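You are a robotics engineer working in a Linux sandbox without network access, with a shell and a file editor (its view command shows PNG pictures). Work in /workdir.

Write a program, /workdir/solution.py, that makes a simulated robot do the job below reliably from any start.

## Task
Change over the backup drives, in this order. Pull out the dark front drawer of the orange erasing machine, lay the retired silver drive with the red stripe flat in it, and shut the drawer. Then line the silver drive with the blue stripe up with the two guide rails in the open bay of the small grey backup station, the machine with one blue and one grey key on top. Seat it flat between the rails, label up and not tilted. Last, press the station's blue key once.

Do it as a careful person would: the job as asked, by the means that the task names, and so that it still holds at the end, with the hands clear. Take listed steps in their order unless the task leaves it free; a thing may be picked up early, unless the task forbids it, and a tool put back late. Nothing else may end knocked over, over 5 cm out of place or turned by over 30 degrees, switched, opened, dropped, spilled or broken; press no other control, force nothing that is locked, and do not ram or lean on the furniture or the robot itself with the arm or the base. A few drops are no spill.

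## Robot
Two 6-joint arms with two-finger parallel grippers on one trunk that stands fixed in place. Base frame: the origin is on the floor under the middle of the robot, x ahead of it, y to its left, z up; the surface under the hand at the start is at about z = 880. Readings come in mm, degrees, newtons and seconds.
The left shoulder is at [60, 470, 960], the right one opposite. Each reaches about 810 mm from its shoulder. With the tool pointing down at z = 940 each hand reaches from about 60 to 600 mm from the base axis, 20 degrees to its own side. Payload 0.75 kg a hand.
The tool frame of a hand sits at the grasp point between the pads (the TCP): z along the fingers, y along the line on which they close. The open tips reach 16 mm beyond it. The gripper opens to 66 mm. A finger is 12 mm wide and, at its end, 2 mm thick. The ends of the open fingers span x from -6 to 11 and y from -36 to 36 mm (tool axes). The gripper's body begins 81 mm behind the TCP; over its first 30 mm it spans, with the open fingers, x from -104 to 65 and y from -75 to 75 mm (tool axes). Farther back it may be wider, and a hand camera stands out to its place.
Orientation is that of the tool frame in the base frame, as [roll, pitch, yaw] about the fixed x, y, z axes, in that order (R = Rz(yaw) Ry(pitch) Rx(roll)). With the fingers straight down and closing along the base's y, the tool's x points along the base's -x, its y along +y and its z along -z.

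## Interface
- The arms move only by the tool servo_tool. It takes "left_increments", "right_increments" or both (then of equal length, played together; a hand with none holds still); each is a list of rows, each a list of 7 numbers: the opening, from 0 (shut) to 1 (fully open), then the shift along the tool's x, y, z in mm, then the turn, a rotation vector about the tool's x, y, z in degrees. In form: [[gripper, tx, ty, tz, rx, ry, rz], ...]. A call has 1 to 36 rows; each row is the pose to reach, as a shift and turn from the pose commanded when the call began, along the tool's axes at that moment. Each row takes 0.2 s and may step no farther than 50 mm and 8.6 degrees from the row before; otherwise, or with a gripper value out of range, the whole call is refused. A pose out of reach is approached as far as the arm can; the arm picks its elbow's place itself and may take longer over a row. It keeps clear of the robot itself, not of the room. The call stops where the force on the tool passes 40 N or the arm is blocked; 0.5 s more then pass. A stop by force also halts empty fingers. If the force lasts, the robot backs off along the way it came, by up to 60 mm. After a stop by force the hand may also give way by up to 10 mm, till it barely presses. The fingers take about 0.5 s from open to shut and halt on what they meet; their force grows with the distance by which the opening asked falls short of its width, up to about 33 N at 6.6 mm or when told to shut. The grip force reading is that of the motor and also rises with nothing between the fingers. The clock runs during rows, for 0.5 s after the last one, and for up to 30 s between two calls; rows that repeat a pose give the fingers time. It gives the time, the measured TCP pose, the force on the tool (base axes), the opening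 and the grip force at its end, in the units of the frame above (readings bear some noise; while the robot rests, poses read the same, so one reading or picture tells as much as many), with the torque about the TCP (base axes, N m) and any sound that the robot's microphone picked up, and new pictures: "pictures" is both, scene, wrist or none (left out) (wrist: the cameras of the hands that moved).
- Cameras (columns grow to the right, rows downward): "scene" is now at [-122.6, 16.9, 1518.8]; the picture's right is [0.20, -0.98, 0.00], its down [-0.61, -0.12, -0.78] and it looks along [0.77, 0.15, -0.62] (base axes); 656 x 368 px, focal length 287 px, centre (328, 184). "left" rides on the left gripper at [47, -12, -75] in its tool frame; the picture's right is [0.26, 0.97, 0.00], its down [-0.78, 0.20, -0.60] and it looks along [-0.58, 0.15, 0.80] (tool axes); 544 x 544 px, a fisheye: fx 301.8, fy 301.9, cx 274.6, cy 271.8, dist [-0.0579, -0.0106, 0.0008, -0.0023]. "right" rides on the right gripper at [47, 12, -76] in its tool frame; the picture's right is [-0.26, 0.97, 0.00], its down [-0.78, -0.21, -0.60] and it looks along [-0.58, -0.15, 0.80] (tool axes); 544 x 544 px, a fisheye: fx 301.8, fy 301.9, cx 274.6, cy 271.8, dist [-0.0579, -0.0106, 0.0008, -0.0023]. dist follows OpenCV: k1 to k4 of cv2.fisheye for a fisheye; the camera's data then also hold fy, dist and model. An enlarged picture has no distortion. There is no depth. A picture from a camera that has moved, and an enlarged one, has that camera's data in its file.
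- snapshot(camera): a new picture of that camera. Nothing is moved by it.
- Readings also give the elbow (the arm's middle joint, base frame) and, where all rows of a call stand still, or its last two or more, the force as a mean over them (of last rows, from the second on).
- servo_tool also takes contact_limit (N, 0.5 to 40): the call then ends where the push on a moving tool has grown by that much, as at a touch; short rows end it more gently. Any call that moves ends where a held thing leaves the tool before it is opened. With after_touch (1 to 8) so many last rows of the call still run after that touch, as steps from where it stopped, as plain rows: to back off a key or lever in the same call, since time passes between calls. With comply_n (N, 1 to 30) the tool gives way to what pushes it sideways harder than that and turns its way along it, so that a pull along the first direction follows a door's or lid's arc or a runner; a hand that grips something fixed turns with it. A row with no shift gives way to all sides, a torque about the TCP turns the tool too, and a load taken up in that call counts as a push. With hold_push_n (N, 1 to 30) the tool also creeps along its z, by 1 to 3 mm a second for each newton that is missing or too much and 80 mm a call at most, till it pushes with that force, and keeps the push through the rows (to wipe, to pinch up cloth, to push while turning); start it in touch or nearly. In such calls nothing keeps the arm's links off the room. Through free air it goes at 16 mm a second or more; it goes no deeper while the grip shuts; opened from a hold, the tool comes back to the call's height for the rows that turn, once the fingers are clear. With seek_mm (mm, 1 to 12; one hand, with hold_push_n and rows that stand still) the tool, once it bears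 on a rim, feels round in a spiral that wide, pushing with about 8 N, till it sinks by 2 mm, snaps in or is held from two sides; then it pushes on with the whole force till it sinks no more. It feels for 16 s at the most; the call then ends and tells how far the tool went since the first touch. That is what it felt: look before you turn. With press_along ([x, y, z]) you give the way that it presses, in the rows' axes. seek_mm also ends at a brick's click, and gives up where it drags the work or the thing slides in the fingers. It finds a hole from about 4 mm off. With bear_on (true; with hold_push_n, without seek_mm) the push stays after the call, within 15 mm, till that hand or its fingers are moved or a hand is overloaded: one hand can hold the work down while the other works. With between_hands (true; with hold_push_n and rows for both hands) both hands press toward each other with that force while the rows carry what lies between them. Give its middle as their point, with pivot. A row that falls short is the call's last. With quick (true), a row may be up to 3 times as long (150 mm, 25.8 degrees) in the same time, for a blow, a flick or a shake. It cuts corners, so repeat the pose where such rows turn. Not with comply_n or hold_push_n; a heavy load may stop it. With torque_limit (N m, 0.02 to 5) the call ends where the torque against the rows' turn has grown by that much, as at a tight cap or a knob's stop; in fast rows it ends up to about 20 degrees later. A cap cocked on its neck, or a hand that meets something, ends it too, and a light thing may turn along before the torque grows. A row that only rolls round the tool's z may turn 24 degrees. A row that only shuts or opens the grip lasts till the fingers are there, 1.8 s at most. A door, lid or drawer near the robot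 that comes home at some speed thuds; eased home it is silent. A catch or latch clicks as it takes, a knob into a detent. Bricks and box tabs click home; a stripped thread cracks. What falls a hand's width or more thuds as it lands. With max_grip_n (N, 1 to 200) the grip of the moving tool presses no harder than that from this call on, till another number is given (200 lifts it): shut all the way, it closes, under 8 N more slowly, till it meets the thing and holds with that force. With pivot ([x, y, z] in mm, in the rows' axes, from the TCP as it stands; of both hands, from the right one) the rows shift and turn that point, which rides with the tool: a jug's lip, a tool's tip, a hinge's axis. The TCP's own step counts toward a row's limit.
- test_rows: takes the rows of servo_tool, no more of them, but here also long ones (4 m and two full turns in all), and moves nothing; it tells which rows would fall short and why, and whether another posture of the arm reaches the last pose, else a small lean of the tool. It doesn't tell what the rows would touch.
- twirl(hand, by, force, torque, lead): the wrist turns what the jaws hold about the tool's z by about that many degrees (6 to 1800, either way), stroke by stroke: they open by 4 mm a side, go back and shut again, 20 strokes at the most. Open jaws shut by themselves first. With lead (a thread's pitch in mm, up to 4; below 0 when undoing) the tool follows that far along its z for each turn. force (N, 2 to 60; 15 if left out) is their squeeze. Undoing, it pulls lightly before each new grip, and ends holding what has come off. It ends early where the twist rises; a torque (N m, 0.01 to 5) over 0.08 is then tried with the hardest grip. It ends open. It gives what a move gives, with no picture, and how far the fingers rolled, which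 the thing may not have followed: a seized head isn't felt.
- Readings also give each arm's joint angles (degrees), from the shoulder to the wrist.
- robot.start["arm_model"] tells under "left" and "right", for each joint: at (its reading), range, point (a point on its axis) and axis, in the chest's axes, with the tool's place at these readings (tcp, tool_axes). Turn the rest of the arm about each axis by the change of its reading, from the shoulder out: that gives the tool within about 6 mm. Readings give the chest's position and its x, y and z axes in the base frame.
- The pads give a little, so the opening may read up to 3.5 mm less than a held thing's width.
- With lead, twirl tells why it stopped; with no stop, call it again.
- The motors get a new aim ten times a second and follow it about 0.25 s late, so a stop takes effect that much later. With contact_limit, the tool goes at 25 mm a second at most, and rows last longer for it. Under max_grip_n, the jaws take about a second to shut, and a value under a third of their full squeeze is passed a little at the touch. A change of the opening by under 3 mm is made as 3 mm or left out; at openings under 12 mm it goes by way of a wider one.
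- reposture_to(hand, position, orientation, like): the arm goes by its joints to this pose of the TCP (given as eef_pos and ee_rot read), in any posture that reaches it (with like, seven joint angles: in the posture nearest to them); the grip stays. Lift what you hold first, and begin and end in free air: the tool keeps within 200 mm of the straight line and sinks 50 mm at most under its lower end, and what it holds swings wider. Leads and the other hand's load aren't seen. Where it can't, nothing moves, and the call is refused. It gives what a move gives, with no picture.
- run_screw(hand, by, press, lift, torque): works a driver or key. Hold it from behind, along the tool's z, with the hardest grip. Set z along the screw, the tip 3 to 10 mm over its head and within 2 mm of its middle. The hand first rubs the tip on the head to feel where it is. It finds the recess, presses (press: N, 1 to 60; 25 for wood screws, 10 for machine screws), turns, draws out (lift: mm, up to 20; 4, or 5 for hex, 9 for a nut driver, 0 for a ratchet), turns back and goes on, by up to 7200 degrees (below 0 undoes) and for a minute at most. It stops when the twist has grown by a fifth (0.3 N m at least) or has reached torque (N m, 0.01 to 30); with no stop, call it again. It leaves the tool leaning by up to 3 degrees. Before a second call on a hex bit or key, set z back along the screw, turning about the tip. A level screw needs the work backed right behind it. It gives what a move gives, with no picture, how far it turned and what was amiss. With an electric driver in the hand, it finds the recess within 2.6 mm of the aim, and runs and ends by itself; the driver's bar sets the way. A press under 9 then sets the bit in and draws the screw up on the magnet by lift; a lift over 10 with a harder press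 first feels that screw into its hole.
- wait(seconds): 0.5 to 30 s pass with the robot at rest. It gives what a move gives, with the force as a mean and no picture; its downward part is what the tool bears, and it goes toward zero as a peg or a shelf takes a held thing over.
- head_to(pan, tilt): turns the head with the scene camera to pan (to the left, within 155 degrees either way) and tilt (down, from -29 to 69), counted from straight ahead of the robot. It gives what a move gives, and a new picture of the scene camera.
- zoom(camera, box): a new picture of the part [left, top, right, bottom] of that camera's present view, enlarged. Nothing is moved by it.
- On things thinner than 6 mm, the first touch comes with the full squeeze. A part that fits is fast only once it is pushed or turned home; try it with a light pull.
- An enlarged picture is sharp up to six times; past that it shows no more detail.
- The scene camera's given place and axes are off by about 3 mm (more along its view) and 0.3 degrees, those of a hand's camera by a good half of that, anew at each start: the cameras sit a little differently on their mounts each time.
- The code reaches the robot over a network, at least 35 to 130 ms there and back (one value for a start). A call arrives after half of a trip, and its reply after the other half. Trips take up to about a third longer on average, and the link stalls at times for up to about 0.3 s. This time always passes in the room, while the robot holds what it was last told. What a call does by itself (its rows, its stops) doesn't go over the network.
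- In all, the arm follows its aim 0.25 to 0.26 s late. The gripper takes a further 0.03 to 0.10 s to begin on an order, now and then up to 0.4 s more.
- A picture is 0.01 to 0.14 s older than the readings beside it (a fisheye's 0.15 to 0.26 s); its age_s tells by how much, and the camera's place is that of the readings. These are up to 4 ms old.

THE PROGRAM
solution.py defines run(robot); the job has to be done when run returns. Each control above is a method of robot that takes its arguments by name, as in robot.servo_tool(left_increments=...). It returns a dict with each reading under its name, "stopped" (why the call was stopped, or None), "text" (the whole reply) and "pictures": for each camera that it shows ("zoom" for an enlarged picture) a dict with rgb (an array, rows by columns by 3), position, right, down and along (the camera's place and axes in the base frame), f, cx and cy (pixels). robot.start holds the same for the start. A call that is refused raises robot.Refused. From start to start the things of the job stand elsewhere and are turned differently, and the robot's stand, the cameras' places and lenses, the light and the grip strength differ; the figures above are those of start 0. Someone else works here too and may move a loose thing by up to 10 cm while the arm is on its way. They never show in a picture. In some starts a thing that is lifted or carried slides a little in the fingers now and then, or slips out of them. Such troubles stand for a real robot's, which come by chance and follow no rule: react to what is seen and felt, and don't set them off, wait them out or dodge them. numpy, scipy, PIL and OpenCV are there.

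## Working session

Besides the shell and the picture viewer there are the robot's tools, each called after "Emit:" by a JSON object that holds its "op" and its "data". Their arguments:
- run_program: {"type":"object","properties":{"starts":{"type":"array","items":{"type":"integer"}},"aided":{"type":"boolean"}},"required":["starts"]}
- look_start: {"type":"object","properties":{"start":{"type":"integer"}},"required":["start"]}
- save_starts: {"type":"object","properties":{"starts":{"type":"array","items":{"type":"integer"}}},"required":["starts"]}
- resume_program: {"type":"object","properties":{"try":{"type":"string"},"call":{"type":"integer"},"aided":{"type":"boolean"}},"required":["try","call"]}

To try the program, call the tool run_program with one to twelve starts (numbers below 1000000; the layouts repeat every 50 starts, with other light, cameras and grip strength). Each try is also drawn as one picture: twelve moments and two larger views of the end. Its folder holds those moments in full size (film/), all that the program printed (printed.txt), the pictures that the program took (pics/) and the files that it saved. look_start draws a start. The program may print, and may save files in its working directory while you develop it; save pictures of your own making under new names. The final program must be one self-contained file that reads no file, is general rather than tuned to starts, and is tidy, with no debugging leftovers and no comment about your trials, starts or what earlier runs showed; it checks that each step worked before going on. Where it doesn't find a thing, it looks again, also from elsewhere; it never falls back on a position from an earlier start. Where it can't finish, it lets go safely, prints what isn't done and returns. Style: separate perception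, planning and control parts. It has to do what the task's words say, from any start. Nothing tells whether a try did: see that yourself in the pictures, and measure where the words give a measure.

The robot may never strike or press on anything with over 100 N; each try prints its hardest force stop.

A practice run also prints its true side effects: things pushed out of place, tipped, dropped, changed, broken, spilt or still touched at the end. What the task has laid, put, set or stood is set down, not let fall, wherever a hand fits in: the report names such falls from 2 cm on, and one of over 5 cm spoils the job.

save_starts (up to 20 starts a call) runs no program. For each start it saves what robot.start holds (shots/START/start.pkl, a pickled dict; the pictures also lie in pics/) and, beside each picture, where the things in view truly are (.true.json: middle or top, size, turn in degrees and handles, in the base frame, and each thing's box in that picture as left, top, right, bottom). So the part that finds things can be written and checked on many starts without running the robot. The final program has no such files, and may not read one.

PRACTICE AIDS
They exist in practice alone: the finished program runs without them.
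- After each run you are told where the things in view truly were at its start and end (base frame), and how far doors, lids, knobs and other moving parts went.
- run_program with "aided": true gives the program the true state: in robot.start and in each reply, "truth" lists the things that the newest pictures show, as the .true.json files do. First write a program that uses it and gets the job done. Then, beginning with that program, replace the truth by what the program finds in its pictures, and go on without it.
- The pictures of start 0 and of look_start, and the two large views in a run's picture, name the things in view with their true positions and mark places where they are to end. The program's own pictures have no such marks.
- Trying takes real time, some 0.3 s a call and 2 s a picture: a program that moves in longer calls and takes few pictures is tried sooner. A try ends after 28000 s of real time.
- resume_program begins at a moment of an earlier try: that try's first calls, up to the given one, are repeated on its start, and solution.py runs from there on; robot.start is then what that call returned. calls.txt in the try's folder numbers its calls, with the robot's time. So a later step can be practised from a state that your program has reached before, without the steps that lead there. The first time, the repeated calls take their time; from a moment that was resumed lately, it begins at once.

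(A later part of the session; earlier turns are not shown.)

```bash
cd /workdir; ls runs/003_start0 runs/003_start0/pics; cut -c1-700 runs/003_start0/printed.txt | head -90; cat runs/003_start0/calls.txt | cut -c1-200
```

```text
runs/003_start0:
calls.txt
film
film.png
pics
printed.txt
solution.py

runs/003_start0/pics:
000_left.json
000_left.png
000_right.json
000_right.png
000_scene.json
000_scene.png
001_zoom.json
001_zoom.png
002_zoom.json
002_zoom.png
003_zoom.json
003_zoom.png
004_zoom.json
004_zoom.png
005_zoom.json
005_zoom.png
006_scene.json
006_scene.png
007_scene.json
007_scene.png
008_scene.json
008_scene.png
009_scene.json
009_scene.png
010_left.json
010_left.png
010_scene.json
010_scene.png
5.96 times; it has an f, cx and cy of its own
{'position': array([-122.6,   16.9, 1518.8]), 'right': array([ 0.1972, -0.9804,  0.    ]), 'down': array([-0.6083, -0.1224, -0.7842]), 'along': array([ 0.7688,  0.1547, -0.6205]), 'f': 1714.1, 'cx': -59.0, 'cy': -69.2, 'age_s': 0.091, 'rgb': (368, 656, 3)}
5.47 times; it has an f, cx and cy of its own
{'position': array([-122.6,   16.9, 1518.8]), 'right': array([ 0.1972, -0.9804,  0.    ]), 'down': array([-0.6083, -0.1224, -0.7842]), 'along': array([ 0.7688,  0.1547, -0.6205]), 'f': 1571.3, 'cx': 470.7, 'cy': 189.7, 'age_s': 0.095, 'rgb': (368, 656, 3)}
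5.04 times; it has an f, cx and cy of its own
{'position': array([-122.6,   16.9, 1518.8]), 'right': array([ 0.1972, -0.9804,  0.    ]), 'down': array([-0.6083, -0.1224, -0.7842]), 'along': array([ 0.7688,  0.1547, -0.6205]), 'f': 1448.9, 'cx': 495.4, 'cy': -241.5, 'age_s': 0.092, 'rgb': (368, 656, 3)}
2.90 times; it has an f, cx and cy of its own {'position': array([ 278.3,  251.5, 1202.2]), 'right': array([-0.2544,  0.9671,  0.0073]), 'down': array([0.7809, 0.201 , 0.5915]), 'along': array([ 0.5707,  0.1561, -0.8062]), 'f': 876.2, 'cx': 463.9, 'cy': 101.4, 'age_s': 0.17, 'rgb': (544, 544, 3)}
clock: 2.2
left_eef_pos: [324.7, 263.6, 1125.9]
left_ee_rot: [179.7, -0.5, 179.8]
left_wrist_force: [-0.8, 1.1, -1.3]
left_torque: [-0.23, -0.24, -0.01]
left_finger_gap: 66.0
left_grip_force: 0.0
left_joint angles: [37.9, -2.9, 0.0, 80.7, 0.1, 102.8, 37.7]
left_elbow: [94.8, 443.0, 1263.1]
right_eef_pos: [380.1, -644.9, 1118.8]
right_ee_rot: [179.4, -1.2, 180.0]
right_wrist_force: [4.3, -1.1, 3.7]
right_torque: [0.03, 0.23, -0.03]
right_finger_gap: 66.0
right_grip_force: 0.1
right_joint angles: [-28.6, 3.1, 0.0, 75.0, -0.1, 103.3, -28.7]
right_elbow: [127.1, -505.9, 1256.0]
chest position: [-0.1, -0.1, 959.9]
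chest axes: [[1.0, 0.0, 0.0], [0.0, 1.0, 0.0], [0.0, 0.0, 1.0]]
head pan, tilt: [0.1, 68.8]
clock: 10.7
left_eef_pos: [326.4, 261.9, 1070.4]
left_ee_rot: [179.0, -1.3, 179.8]
left_wrist_force: [13.5, -10.9, 7.3]
left_torque: [0.2, 0.2, -0.01]
left_finger_gap: 66.0
left_grip_force: 0.1
left_joint angles: [38.0, -3.0, 0.0, 91.5, 0.1, 93.1, 37.7]
left_elbow: [94.8, 443.0, 1263.1]
right_eef_pos: [380.1, -644.9, 1118.7]
right_ee_rot: [179.4, -1.2, 180.0]
right_wrist_force: [4.0, -3.4, 4.4]
right_torque: [0.19, 0.15, -0.02]
right_finger_gap: 66.0
right_grip_force: 0.0
right_joint angles: [-28.6, 3.1, 0.0, 75.0, -0.1, 103.3, -28.7]
right_elbow: [127.1, -505.9, 1256.0]
left joints allow a turn about the tool's z of: [210.0, -130.0]
chest position: [-0.1, -0.1, 959.9]
chest axes: [[1.0, 0.0, 0.0], [0.0, 1.0, 0.0], [0.0, 0.0, 1.0]]
head pan, tilt: [10.0, 49.9]
['stopped', 'text', 'clock', 'left_eef_pos', 'left_ee_rot', 'left_wrist_force', 'left_torque', 'left_finger_gap', 'left_grip_force', 'left_joint angles', 'left_elbow', 'right_eef_pos', 'right_ee_rot', 'right_wrist_force', 'right_torque', 'right_finger_gap', 'right_grip_force', 'right_joint angles', 'right_elbow', "left joints allow a turn about the tool's z of", 'chest position', 'chest axes', 'head pan, tilt', 'truth', 'pictures']
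{'stopped': None, 'text': 'every row is in reach', 'every row is in reach': '', 'truth': [{'name': 'degausser tray', 'centre': [506.0, -50.0, 928.0], 'handles': [[429.0, -50.0, 936.0]], 'moves': 'slides', 'axis': [-1.0, 0.0, 0.0], 'now': 0.0, 'shut_open': [0.0, 145.0]}, {'name': 'retired drive', 'centre': [316.0, 112.0, 885.0], 'size': [70.0, 100.0, 10.0], 'yaw': 160.0, 'tilt': 0, 'foot_top_z': [880.0, 889.0]}, {'name': 'weekly backup drive', 'centre': [291.0, 269.0, 885.0], 'size': [70.0, 100.0, 10.0], 'yaw': -131.0, 'tilt': 0, 'foot_top_z': [880.0, 889.0]}, {'name': 'backup station bay', 'top': [577.0, 250.0, 920.0], 'size': [74.0, 102.0], 'yaw': -90.0}, {'name': 'backup station backup key
1 0.1 s zoom
2 0.3 s zoom
3 0.4 s zoom
4 0.6 s zoom
5 0.7 s zoom
6 2.2 s head_to
7 4.1 s head_to
8 6.2 s head_to
9 9.0 s head_to
10 10.7 s servo_tool
11 10.8 s test_rows
```

```bash
cd /workdir; cat > mont.py <<'E'
import sys
from PIL import Image, ImageDraw
out=sys.argv[1]; cols=int(sys.argv[2]); fs=sys.argv[3:]
ims=[Image.open(f).convert('RGB') for f in fs]
w=max(i.width for i in ims); h=max(i.height for i in ims)
rows=(len(ims)+cols-1)//cols
W=Image.new('RGB',(w*cols,h*rows))
for k,i in enumerate(ims):
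    W.paste(i,(w*(k%cols),h*(k//cols))); ImageDraw.Draw(W).text((w*(k%cols)+3,h*(k//cols)+3),'/'.join(fs[k].split('/')[-1:]),fill=(0,255,0))
W.save(out)
E
P=runs/003_start0/pics; python3 mont.py tmp/a.png 2 $P/001_zoom.png $P/002_zoom.png $P/003_zoom.png $P/006_scene.png $P/007_scene.png $P/008_scene.png; python3 mont.py tmp/b.png 2 $P/004_zoom.png $P/005_zoom.png
```

```text
(no output)
```

View /workdir/tmp/a.png

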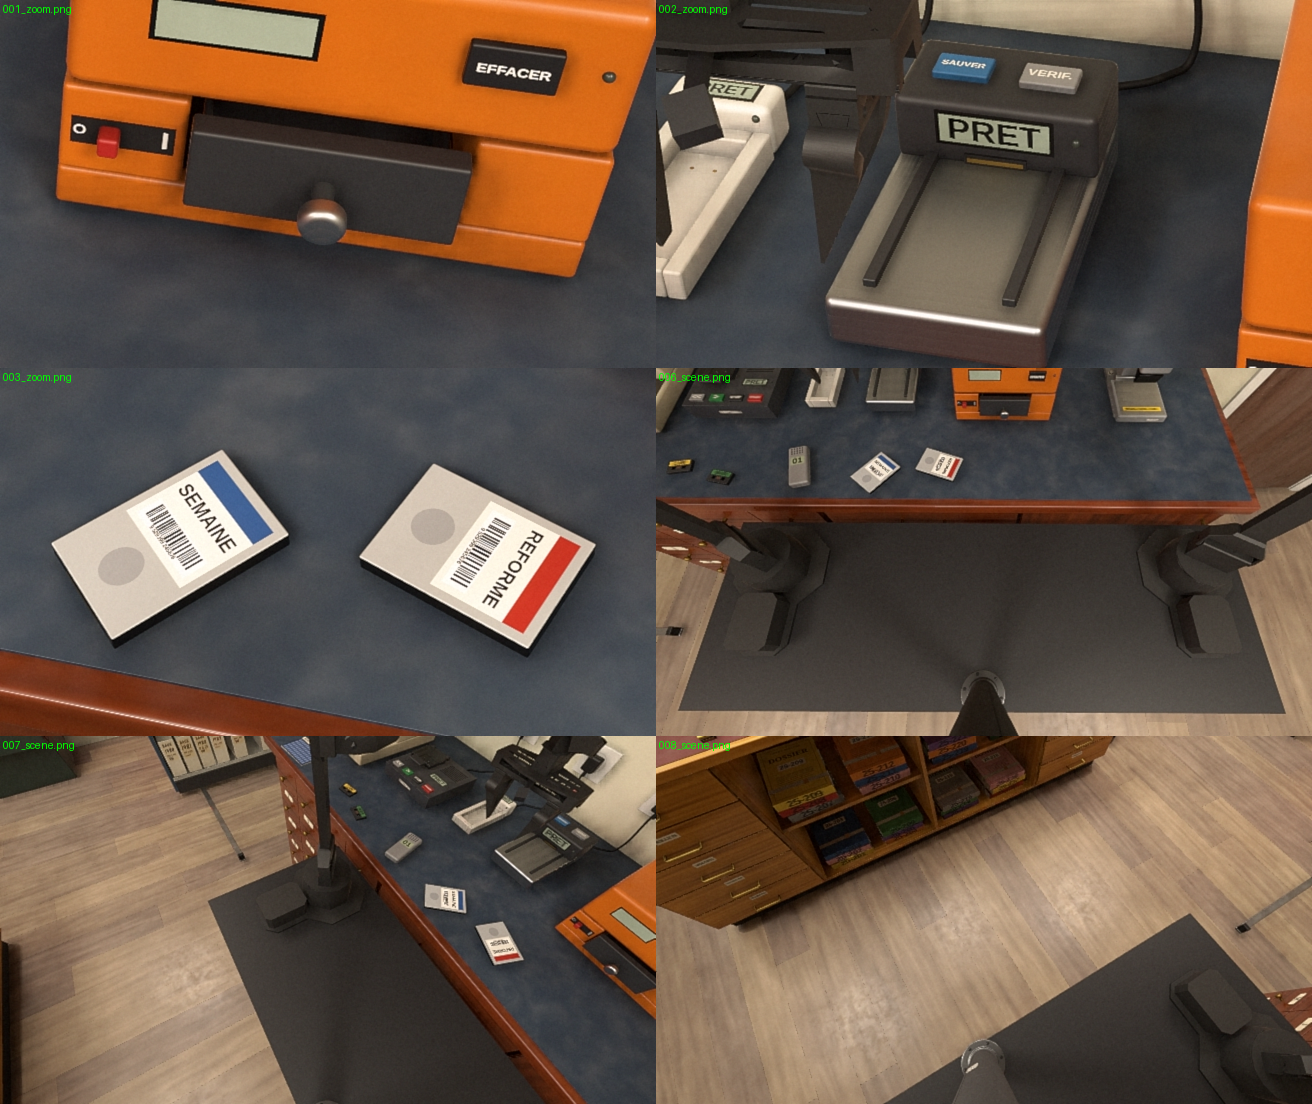

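View /workdir/tmp/b.png

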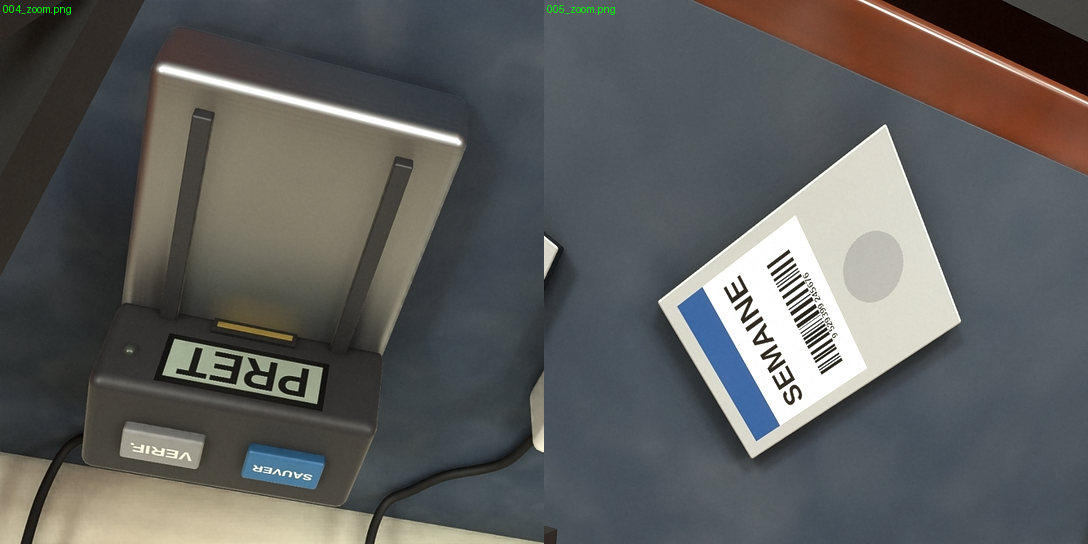

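View /workdir/runs/003_start0/film.png

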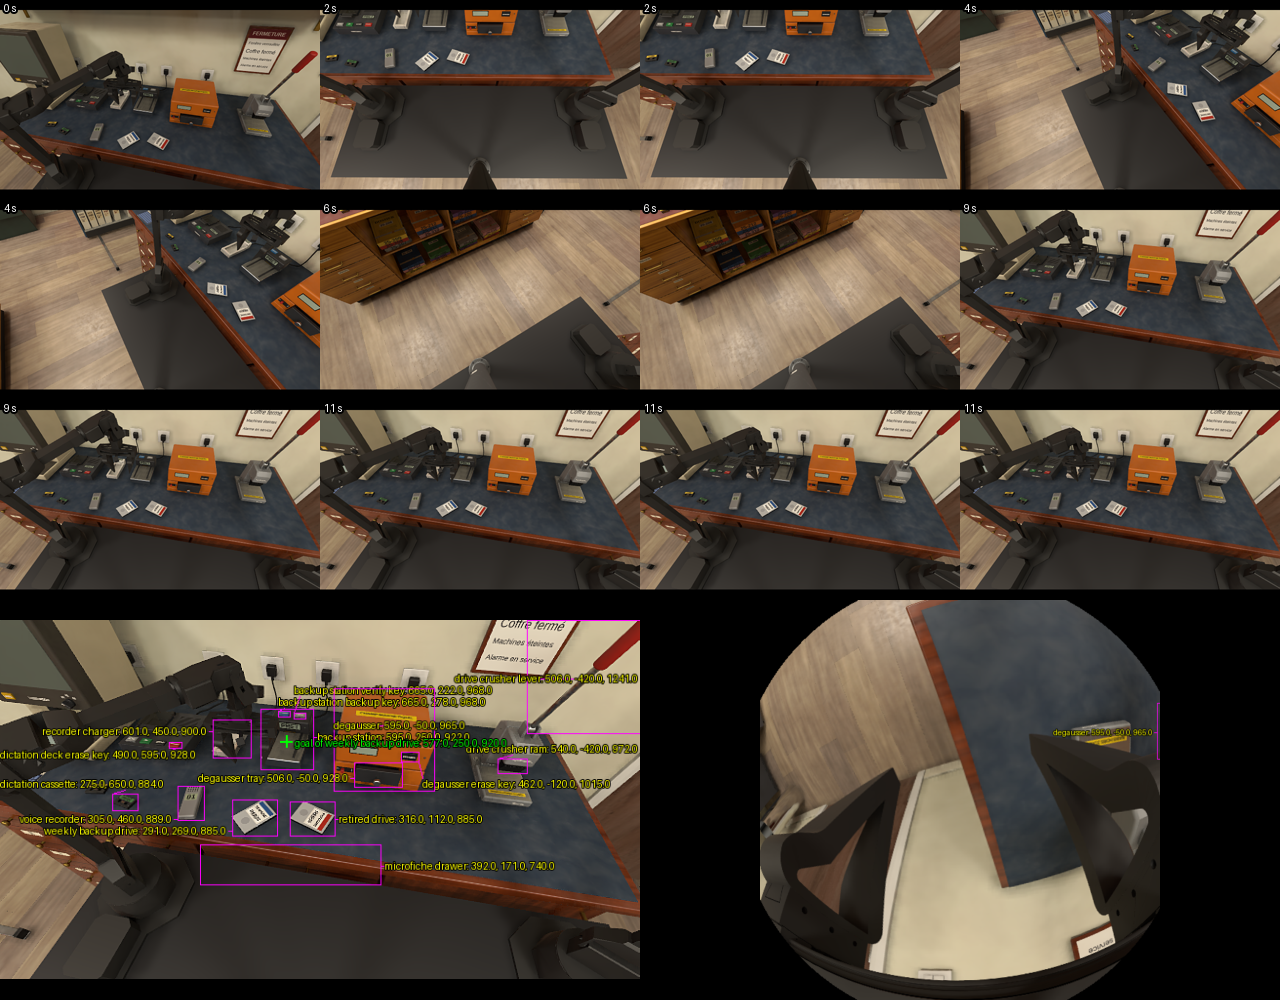

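```bash
cd /workdir; cat > util.py <<'E'
import json, numpy as np, cv2
from PIL import Image
def load(path):
    p=json.load(open(path.replace('.png','.json')))
    for k in ['position','right','down','along']: p[k]=np.array(p[k],float)
    p['rgb']=np.array(Image.open(path).convert('RGB'))
    return p
def ray(p,u,v):
    if p.get('model')=='fisheye':
        x=(u-p['cx'])/p['f']; y=(v-p['cy'])/p['fy']; td=np.hypot(x,y); t=td
        k=p['dist']
        for _ in range(20): t=td/(1+k[0]*t**2+k[1]*t**4+k[2]*t**6+k[3]*t**8)
        d=np.array([np.sin(t)*x/td,np.sin(t)*y/td,np.cos(t)])
    else: d=np.array([(u-p['cx'])/p['f'],(v-p['cy'])/p['f'],1])
    d=d[0]*p['right']+d[1]*p['down']+d[2]*p['along']
    return d/np.linalg.norm(d)
def hit(p,u,v,val,ax=2):
    d=ray(p,u,v); return p['position']+d*(val-p['position'][ax])/d[ax]
def crop(path,box,k,out):
    im=Image.open(path).crop(box); im=im.resize((im.width*k,im.height*k),Image.BICUBIC); im.save(out)
E
python3 -c "
from util import *
from PIL import Image
im=np.array(Image.open('runs/003_start0/pics/006_scene.png').convert('RGB')).astype(float)
im=(255*(im/255)**0.6).astype('uint8')
Image.fromarray(im).resize((656*3,368*3),Image.BICUBIC).save('tmp/a.png')
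"
```

```text
(no output)
```

View /workdir/tmp/a.png

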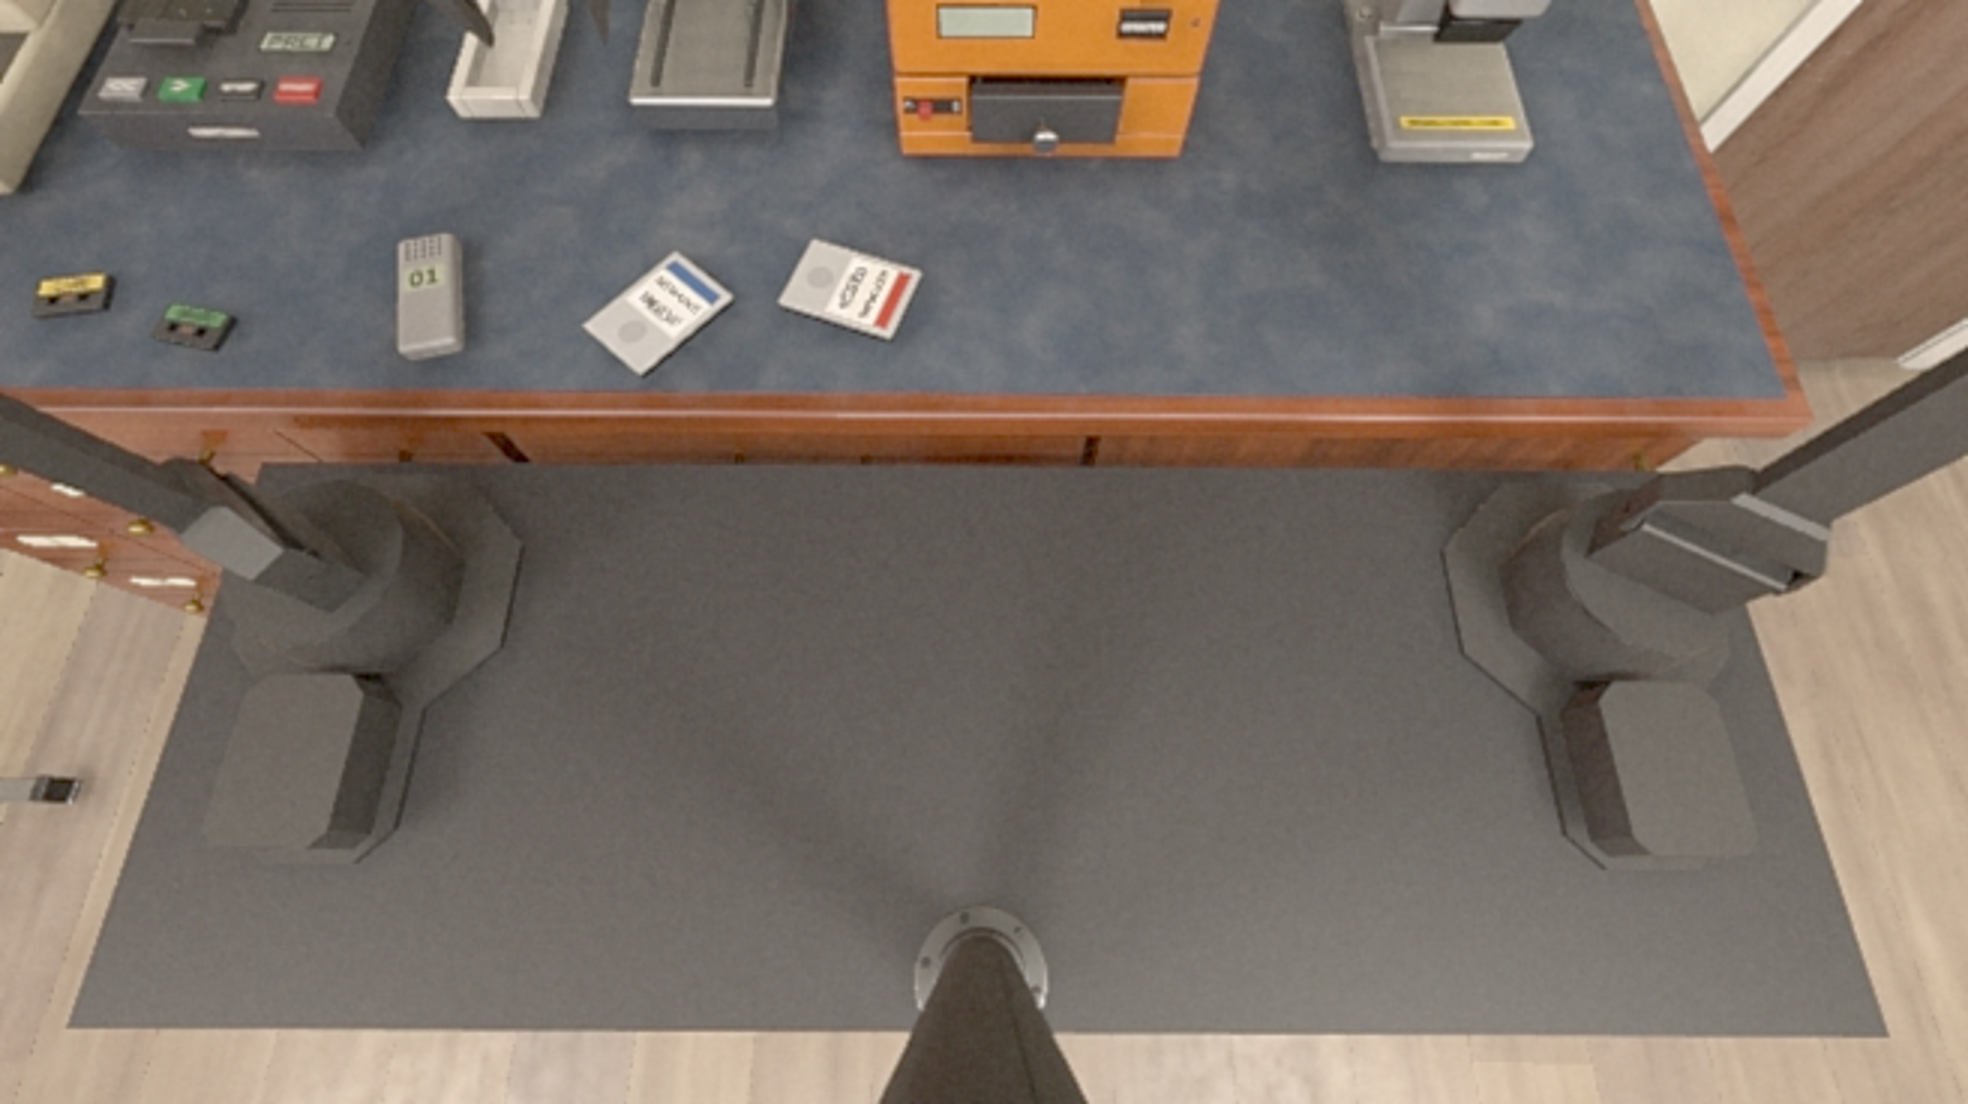

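```bash
cd /workdir; python3 -c "
from util import *
np.set_printoptions(precision=1,suppress=True)
p=load('runs/003_start0/pics/006_scene.png')
for n,(u,v),z in [('inlay',(980,394),880),('deskedge',(980,413),880),('deskbot',(980,435),845),('plate front',(980,466),833),('plate bl',(68,1027),833),('plate br',(1888,1036),833),('plate fl',(262,463),833),('mast',(981,972),838),('oct l',(522,547),838),('oct r',(1443,552),838)]:
    print(n,hit(p,u/3,v/3,z))
p=load('runs/003_start0/pics/002_zoom.png')
for n,(u,v),z in [('rail l front l',(863-656,280),926),('rail l front r',(877-656,282),926),('rail r front l',(1003-656,299),926),('rail r front r',(1018-656,301),926),('rail l back',(930-656,158),926),('front l',(829-656,299),918),('front r',(1042-656,333),918),('conn',(966-656,158),926),('conn',(1023-656,165),926),('blue',(964-656,65),970)]:
    print(n,hit(p,u,v,z))
p=load('runs/003_start0/pics/001_zoom.png')
for n,(u,v),x in [('knob',(322,222),429),('knob l',(297,220),429),('knob r',(348,224),429),('panel tl',(192,118),455),('panel tr',(472,160),455),('panel bl',(184,203),455),('panel br',(452,245),455),('body bl',(56,198),465),('body br',(576,276),465),('slot tl',(192,97),465),('slot tr',(478,137),465)]:
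    print(n,hit(p,u,v,x,0))
"
```

```text
inlay [217.5   3.6 880. ]
deskedge [200.    3.6 880. ]
deskbot [199.5   3.7 845. ]
plate front [176.8   3.7 833. ]
plate bl [-239.1  607.5  833. ]
plate br [-242.9 -597.8  833. ]
plate fl [178.8 605.7 833. ]
mast [-205.     1.9  838. ]
oct l [101.5 370.1 838. ]
oct r [  98.1 -366.3  838. ]
rail l front l [501.5 295.  926. ]
rail l front r [501.5 286.6 926. ]
rail r front l [501.7 213.1 926. ]
rail r front r [501.8 204.4 926. ]
rail l back [618.9 291.3 926. ]
front l [490.7 312.3 918. ]
front r [487.5 187.4 918. ]
conn [623.4 269.3 926. ]
conn [623.4 232.6 926. ]
blue [660.5 278.3 970. ]
knob [429.  -48.4 932.6]
knob l [429.  -37.4 931.6]
knob r [429.  -59.9 933.8]
panel tl [455.   15.1 961. ]
panel tr [ 455.  -110.7  959.1]
panel bl [455.   13.8 904.2]
panel br [ 455.  -112.2  902.4]
body bl [465.   76.6 883.7]
body br [ 465.  -173.5  882.9]
slot tl [465.   16.3 964.7]
slot tr [ 465.  -112.8  964.2]
```

```bash
cd /workdir; cat > devlib.py <<'E'
import numpy as np, pickle, cv2, json
from scipy.spatial.transform import Rotation as Rot
np.set_printoptions(precision=1,suppress=True,linewidth=160)
def T(p,R):
    M=np.eye(4); M[:3,:3]=R; M[:3,3]=p; return M
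def inv(M):
    return T(-M[:3,:3].T@M[:3,3],M[:3,:3].T)
def rpy(a): return Rot.from_euler('xyz',a,degrees=True).as_matrix()
def rv(v): return Rot.from_rotvec(v,degrees=True).as_matrix()
def torv(R): return Rot.from_matrix(R).as_rotvec(degrees=True)
def aim(yaw,dip,roll=0):
    """tool z at heading yaw, dip below horizontal; roll 0: camera side (tool +x) below/behind"""
    return rv([0,0,yaw])@rv([0,-(90-dip),0])@np.diag([-1.,1,-1])@rv([0,0,roll])
def project(p,X):
    d=np.atleast_2d(np.array(X,float))-p['position']
    x,y,z=d@p['right'],d@p['down'],d@p['along']
    if p.get('model')=='fisheye':
        r=np.hypot(x,y)+1e-9; t=np.arctan2(r,z); k=p['dist']
        s=t*(1+k[0]*t**2+k[1]*t**4+k[2]*t**6+k[3]*t**8)/r
        return np.stack([p['cx']+p['f']*x*s,p['cy']+p['fy']*y*s],1)
    return np.stack([p['cx']+p['f']*x/z,p['cy']+p['f']*y/z],1)
class Dev:
    def __init__(s,robot):
        s.robot=robot; s.last=robot.start; s.log=[]; s.n=0
        s.cmd={h:s.pose(h) for h in ['left','right']}
        s.open={h:s.last[h+'_finger_gap']/66 for h in ['left','right']}
        s.pics=dict(robot.start['pictures']); s.truth={}
        s.note(robot.start)
    def note(s,r):
        for t in r.get('truth',[]): s.truth[t['name']]=t
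    def pose(s,h): return T(s.last[h+'_eef_pos'],rpy(s.last[h+'_ee_rot']))
    def call(s,name,**k):
        r=getattr(s.robot,name)(**k); s.n+=1
        if 'left_eef_pos' in r: s.last=r
        s.pics.update(r['pictures']); s.note(r)
        s.log.append((s.n,name,k,{a:b for a,b in r.items() if a!='pictures'},{h:s.cmd[h].copy() for h in s.cmd}))
        return r
    def save(s): pickle.dump(s.log,open('log.pkl','wb'))
    def move(s,h,M,op=None,step=30,astep=6,hold=0,tag='',**k):
        A=s.cmd[h]; D=inv(A)@M; w=torv(D[:3,:3]); op0=s.open[h]; op=op0 if op is None else op
        n=int(max(1,np.ceil(np.linalg.norm(D[:3,3])/step),np.ceil(np.linalg.norm(w)/astep)))
        n=min(n,36-hold)
        rows=[[float(op)]+list(map(float,D[:3,3]*i/n))+list(map(float,w*i/n)) for i in range(1,n+1)]
        rows+=[rows[-1]]*hold
        s.cmd[h]=M.copy(); s.open[h]=op
        r=s.call('servo_tool',**{h+'_increments':rows},**k)
        P=s.pose(h)
        print(s.n,tag,h,'cmd',M[:3,3],'err',P[:3,3]-M[:3,3],'rot',torv(P[:3,:3]@M[:3,:3].T),'F',r[h+'_wrist_force'],'gap',r[h+'_finger_gap'],r[h+'_grip_force'],'q',r[h+'_joint angles'],'stop',r['stopped'])
        known=('clock','left_','right_','chest','head','left joints','right joints')
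        for l in r['text'].split('\n'):
            if not l.startswith(known): print('     |',l)
        if r['stopped']: s.cmd[h]=P
        return r
    def zoom(s,cam,X,w):
        p=s.pics[cam]; u,v=project(p,X)[0]; H,W=p['rgb'].shape[:2]; h=w*H/W
        u=np.clip(u,w/2,W-w/2); v=np.clip(v,h/2,H-h/2)
        return s.call('zoom',camera=cam,box=[float(x) for x in (u-w/2,v-h/2,u+w/2,v+h/2)])['pictures']['zoom']
    def tr(s,n): 
        t=s.truth[n]; return np.array(t.get('centre',t.get('top')),float),t.get('yaw'),t.get('tilt')
E
cat > exp.py <<'E'
def run(robot):
    d=Dev(robot)
    d.call('head_to',pan=5,tilt=50)
    knob=np.array(d.truth['degausser tray']['handles'][0])
    b,yb,_=d.tr('weekly backup drive'); r,yr,_=d.tr('retired drive')
    # calibration views of the left hand
    for pos,R in [(b+[0,0,160],aim(0,90)),(b+[0,0,100],aim(0,90)),(b+[0,0,50],aim(0,90)),(b+[0,0,50],aim(-45,90)),(b+[0,0,50],aim(-90,90)),(b+[0,0,50],aim(45,90)),(r+[0,0,50],aim(0,90)),(r+[0,0,50],aim(-90,90)),(r+[0,0,100],aim(0,90))]:
        d.move('left',T(pos,R),pictures='wrist',hold=2)
        d.zoom('left',b if abs(pos[1]-b[1])<1 else r,300)
    d.move('left',T([300,330,1100],aim(0,90)))
    # drawer
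    d.move('right',T([250,-330,1120],aim(0,90)))
    R=aim(0,35)
    d.move('right',T(knob-R[:,2]*90+[0,0,40],R))
    d.move('right',T(knob-R[:,2]*50,R),pictures='both',hold=2)
    d.zoom('right',knob,250); d.zoom('scene',knob,160)
    d.save()
E
cat devlib.py exp.py > solution.py
```

```text
(no output)
```

Emit:
{"op": "run_program", "data": {"starts": [0], "aided": true}}

```text
start 0: the program ran to its end; ended at 39 s after 25 calls; force stops 0; side effects: none; picture: runs/004_start0/film.png
truly, at the start (base frame, mm): degausser tray middle [506.0, -50.0, 928.0], slid to 0.0 (shut 0.0, open 145.0); retired drive middle [316.0, 112.0, 885.0], turned 160.0 degrees; weekly backup drive middle [291.0, 269.0, 885.0], turned -131.0 degrees; backup station bay top [577.0, 250.0, 920.0], turned -90.0 degrees; backup station backup key middle [665.0, 278.0, 968.0], slid to -0.0 (shut 0.0, open 2.0); drive crusher lever middle [506.0, -420.0, 1241.0], turned to -0.0 degrees (shut 0.0, open 52.0); voice recorder middle [305.0, 460.0, 889.0], turned -76.0 degrees; drive crusher ram middle [540.0, -420.0, 972.0], slid to 0.0 (shut 0.0, open 30.0); backup station middle [595.0, 250.0, 922.0], turned -90.0 degrees; backup station verify key middle [665.0, 222.0, 968.0], slid to -0.0 (shut 0.0, open 2.0); microfiche drawer middle [392.0, 171.0, 740.0], slid to 0.0 (shut 0.0, open 343.0); recorder charger middle [601.0, 450.0, 900.0], turned -90.0 degrees; degausser erase key middle [462.0, -120.0, 1015.0], slid to -0.0 (shut 0.0, open 2.0); dictation deck erase key middle [490.0, 595.0, 928.0], slid to -0.0 (shut 0.0, open 2.0); degausser middle [595.0, -50.0, 965.0], turned -90.0 degrees
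truly, at the end (base frame, mm): degausser tray middle [506.0, -50.0, 928.0], slid to 0.0 (shut 0.0, open 145.0); retired drive middle [316.0, 112.0, 885.0], turned 160.0 degrees; weekly backup drive middle [291.0, 269.0, 885.0], turned -131.0 degrees; backup station bay top [577.0, 250.0, 920.0], turned -90.0 degrees; backup station backup key middle [665.0, 278.0, 968.0], slid to -0.0 (shut 0.0, open 2.0); degausser erase key middle [462.0, -120.0, 1015.0], slid to -0.0 (shut 0.0, open 2.0); degausser power switch middle [459.0, 51.0, 938.0], slid to 0.0 (shut 0.0, open 12.0); degausser middle [595.0, -50.0, 965.0], turned -90.0 degrees; voice recorder middle [305.0, 460.0, 889.0], turned -76.0 degrees; microfiche drawer middle [392.0, 171.0, 740.0], slid to 0.0 (shut 0.0, open 343.0); dictation deck erase key middle [490.0, 595.0, 928.0], slid to -0.0 (shut 0.0, open 2.0); backup station middle [595.0, 250.0, 922.0], turned -90.0 degrees; backup station verify key middle [665.0, 222.0, 968.0], slid to -0.0 (shut 0.0, open 2.0); dictation cassette middle [275.0, 650.0, 884.0], turned -102.0 degrees; drive crusher ram middle [540.0, -420.0, 972.0], slid to 0.0 (shut 0.0, open 30.0); recorder charger middle [601.0, 450.0, 900.0], turned -90.0 degrees
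truly, parts that move: degausser tray slides from 0 (shut) to 145 (open) mm: 0 at the start, 0 to 0 on the way, 0 at the end; backup station backup key slides from 0 (shut) to 2 (open) mm: -0 at the start, -0 to -0 on the way, -0 at the end; drive crusher lever turns from 0 (shut) to 52 (open) degrees: -0 at the start, -0 to -0 on the way, -0 at the end; drive crusher ram slides from 0 (shut) to 30 (open) mm: 0 at the start, 0 to 0 on the way, 0 at the end; backup station verify key slides from 0 (shut) to 2 (open) mm: -0 at the start, -0 to -0 on the way, -0 at the end; microfiche drawer slides from 0 (shut) to 343 (open) mm: 0 at the start, 0 to 0 on the way, 0 at the end; degausser erase key slides from 0 (shut) to 2 (open) mm: -0 at the start, -0 to -0 on the way, -0 at the end; dictation deck erase key slides from 0 (shut) to 2 (open) mm: -0 at the start, -0 to -0 on the way, -0 at the end
2  left cmd [ 291.  269. 1045.] err [ 1.3 -1.  -5.2] rot [ 0.6  0.9 -0.2] F [11.2, -9.3, 5.4] gap 66.0 0.0 q [40.9, -8.8, 0.0, 103.8, 0.1, 86.1, 40.7] stop None
4  left cmd [291. 269. 985.] err [ 0.9 -0.8  4.4] rot [-0.6 -0.5 -0.2] F [0.4, -1.4, 7.2] gap 66.0 0.1 q [41.0, -8.5, 0.0, 113.2, 0.1, 74.5, 40.7] stop None
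6  left cmd [291. 269. 935.] err [ 1.  -1.8  6.2] rot [-0.6 -0.6 -0.2] F [1.5, 0.2, 8.2] gap 66.0 0.1 q [41.1, -5.2, 0.0, 119.5, 0.1, 64.9, 40.8] stop None
8  left cmd [291. 269. 935.] err [ 0.  -0.8  4.1] rot [-0.5 -0.4 -0. ] F [-0.4, -0.2, 6.6] gap 66.0 0.0 q [41.1, -5.2, 0.0, 119.9, 0.1, 64.7, -4.0] stop None
10  left cmd [291. 269. 935.] err [ 0.9 -0.6  3. ] rot [-0.5 -0.4  0. ] F [-3.0, -0.1, 1.4] gap 66.0 0.1 q [40.9, -5.0, 0.0, 119.9, 0.1, 64.5, -49.2] stop None
12  left cmd [291. 269. 935.] err [ 0.7 -0.5  2.6] rot [-0.4 -0.5 -0.4] F [2.3, -1.9, 4.9] gap 66.0 0.1 q [41.0, -5.0, 0.0, 120.0, 0.0, 64.4, 85.5] stop None
14  left cmd [316. 112. 935.] err [1.7 3.  0. ] rot [-0.1 -0.4  0.2] F [-10.0, 14.6, -2.7] gap 66.0 0.0 q [54.1, 18.5, 0.0, 89.2, -0.2, 72.0, 54.3] stop None
16  left cmd [316. 112. 935.] err [-0.4  1.   1.9] rot [-0.  -0.3 -0.1] F [-7.1, 9.6, -1.6] gap 66.0 0.0 q [54.5, 18.6, 0.0, 88.6, -0.2, 72.7, -35.6] stop None
18  left cmd [316. 112. 985.] err [  0.    1.2 -15.7] rot [ 1.9  1.  -0.3] F [1.6, -1.7, -8.4] gap 66.0 0.1 q [54.5, 18.6, 0.0, 82.3, -0.3, 81.3, 54.2] stop None
20  left cmd [ 300.  330. 1100.] err [ 3.4 -4.1 -1.5] rot [ 0.3  0.5 -0. ] F [10.0, -7.0, 3.8] gap 66.0 0.0 q [30.6, -13.7, 0.0, 97.5, 0.0, 96.8, 30.6] stop None
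21  right cmd [ 250. -330. 1120.] err [-1.6  0.7 -1.6] rot [-0.7 -0.2 -0. ] F [-6.2, -5.4, -9.4] gap 66.0 0.1 q [37.4, -22.2, 0.0, 101.1, -0.7, 101.4, 37.2] stop None
22  right cmd [ 355.3  -50.  1027.6] err [-1.1 -4.  -7.4] rot [-1.4  0.2 -0.2] F [-4.8, -14.9, -1.6] gap 66.0 0.0 q [72.7, 18.9, 0.0, 88.4, -58.5, 67.2, 93.9] stop None
23  right cmd [388.  -50.  964.7] err [ 0.7  0.6 -1.9] rot [-0.7 -0.5 -0.1] F [0.2, 2.8, 5.2] gap 66.0 0.0 q [68.8, 25.3, 0.0, 90.3, -63.4, 59.5, 100.9] stop None
```

```bash
cd /workdir; P=runs/004_start0/pics; ls $P | grep png | tr '\n' ' '; ls runs/004_start0; python3 mont.py tmp/a.png 3 $P/004_left.png $P/006_left.png $P/007_zoom.png $P/023_right.png $P/024_zoom.png $P/025_zoom.png
```

```text
000_left.png 000_right.png 000_scene.png 001_scene.png 002_left.png 003_zoom.png 004_left.png 005_zoom.png 006_left.png 007_zoom.png 009_left.png 010_zoom.png 011_left.png 013_zoom.png 014_left.png 016_zoom.png 017_left.png 018_zoom.png 019_left.png 021_zoom.png 022_left.png 023_zoom.png 029_right.png 029_scene.png 030_zoom.png 031_zoom.png calls.txt
film
film.png
log.pkl
pics
printed.txt
solution.pyTraceback (most recent call last):
  File "/workdir/mont.py", line 4, in <module>
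    ims=[Image.open(f).convert('RGB') for f in fs]
         ~~~~~~~~~~^^^
    fp = builtins.open(filename, "rb")
FileNotFoundError: [Errno 2] No such file or directory: 'runs/004_start0/pics/023_right.png'
```

View /workdir/tmp/a.png

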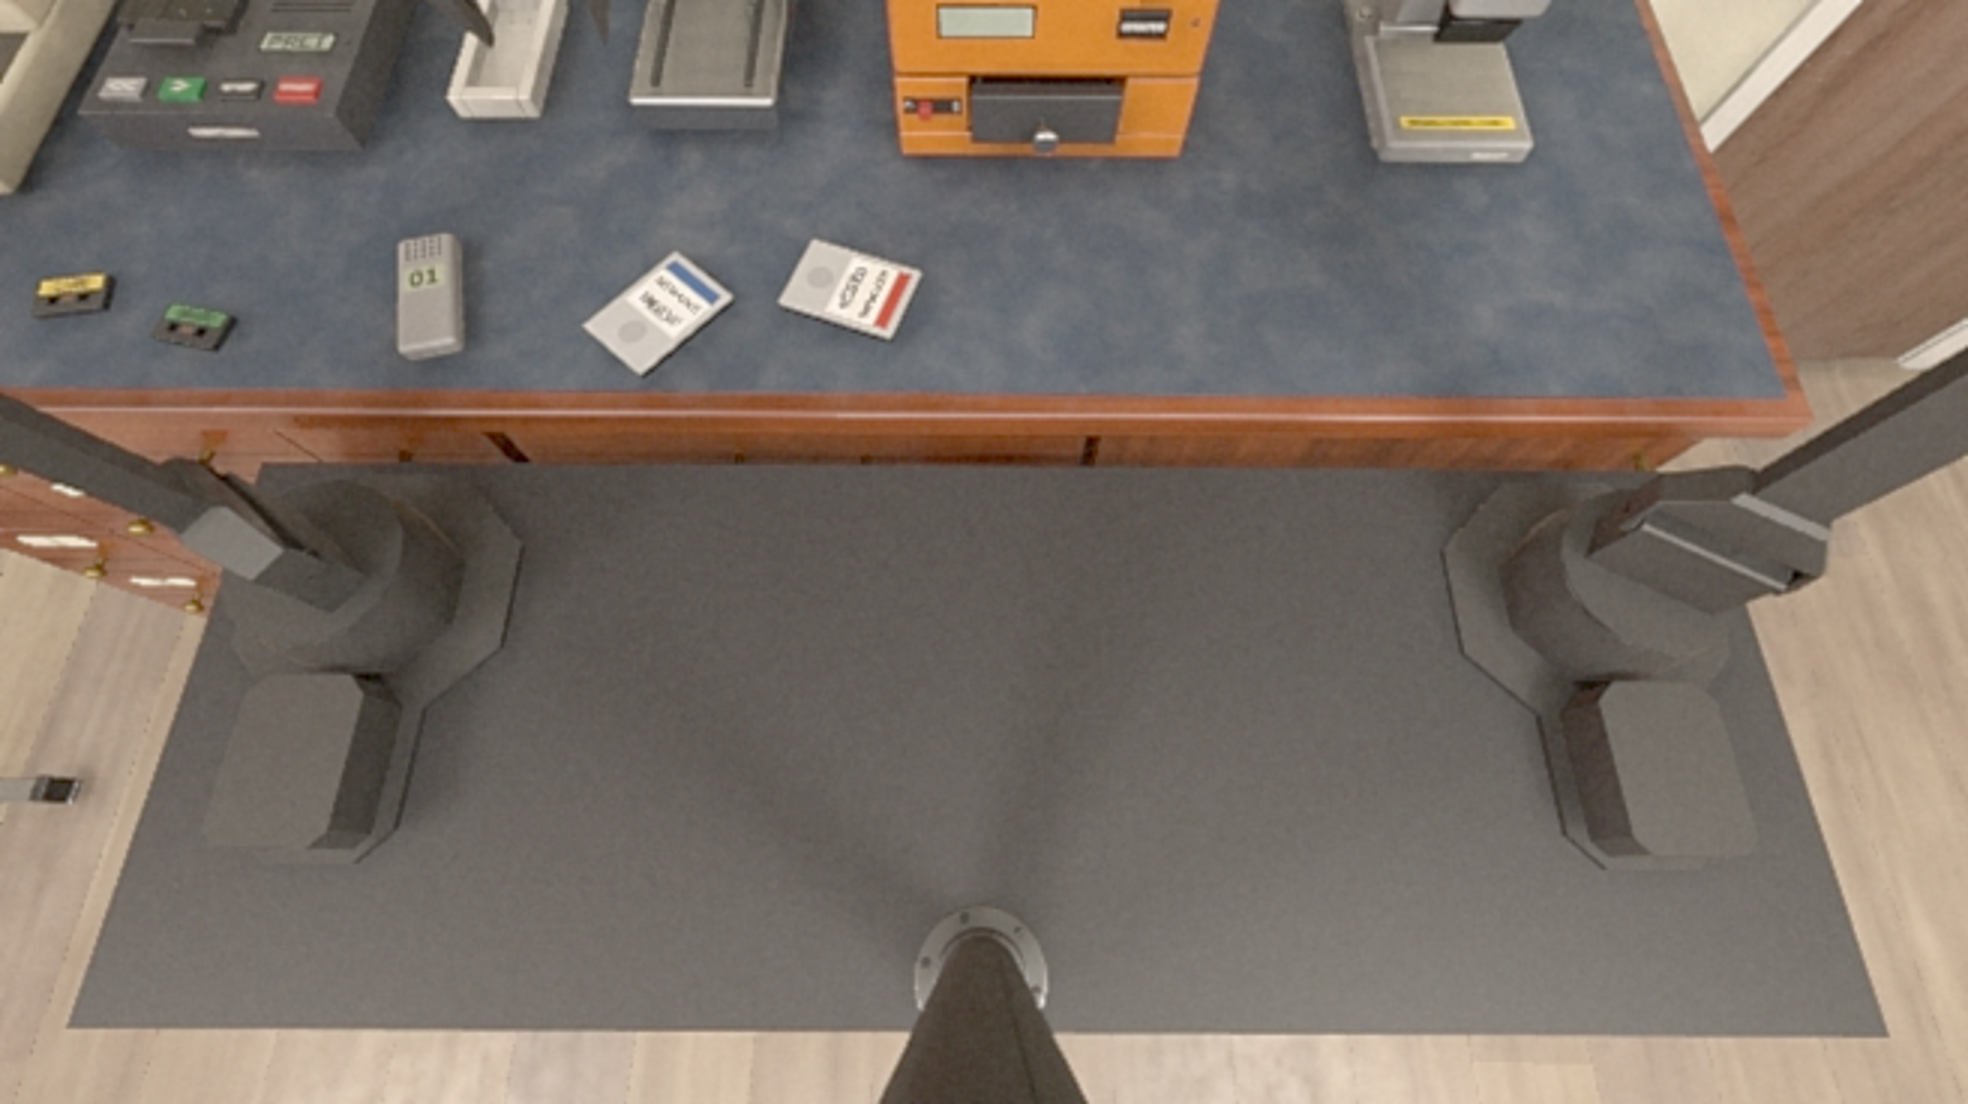

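```bash
cd /workdir; P=runs/004_start0/pics; python3 mont.py tmp/a.png 3 $P/004_left.png $P/006_left.png $P/007_zoom.png $P/029_right.png $P/030_zoom.png $P/031_zoom.png; cat runs/004_start0/calls.txt | tr '\n' ';'
```

```text
1 1.3 s head_to;2 3.0 s servo_tool;3 3.1 s zoom;4 4.5 s servo_tool;5 4.7 s zoom;6 6.2 s servo_tool;7 6.3 s zoom;8 9.0 s servo_tool;9 9.1 s zoom;10 11.8 s servo_tool;11 11.9 s zoom;12 17.6 s servo_tool;13 17.7 s zoom;14 20.4 s servo_tool;15 20.5 s zoom;16 24.5 s servo_tool;17 24.7 s zoom;18 28.7 s servo_tool;19 28.9 s zoom;20 31.3 s servo_tool;21 34.5 s servo_tool;22 37.3 s servo_tool;23 38.9 s servo_tool;24 39.1 s zoom;25 39.2 s zoom;
```

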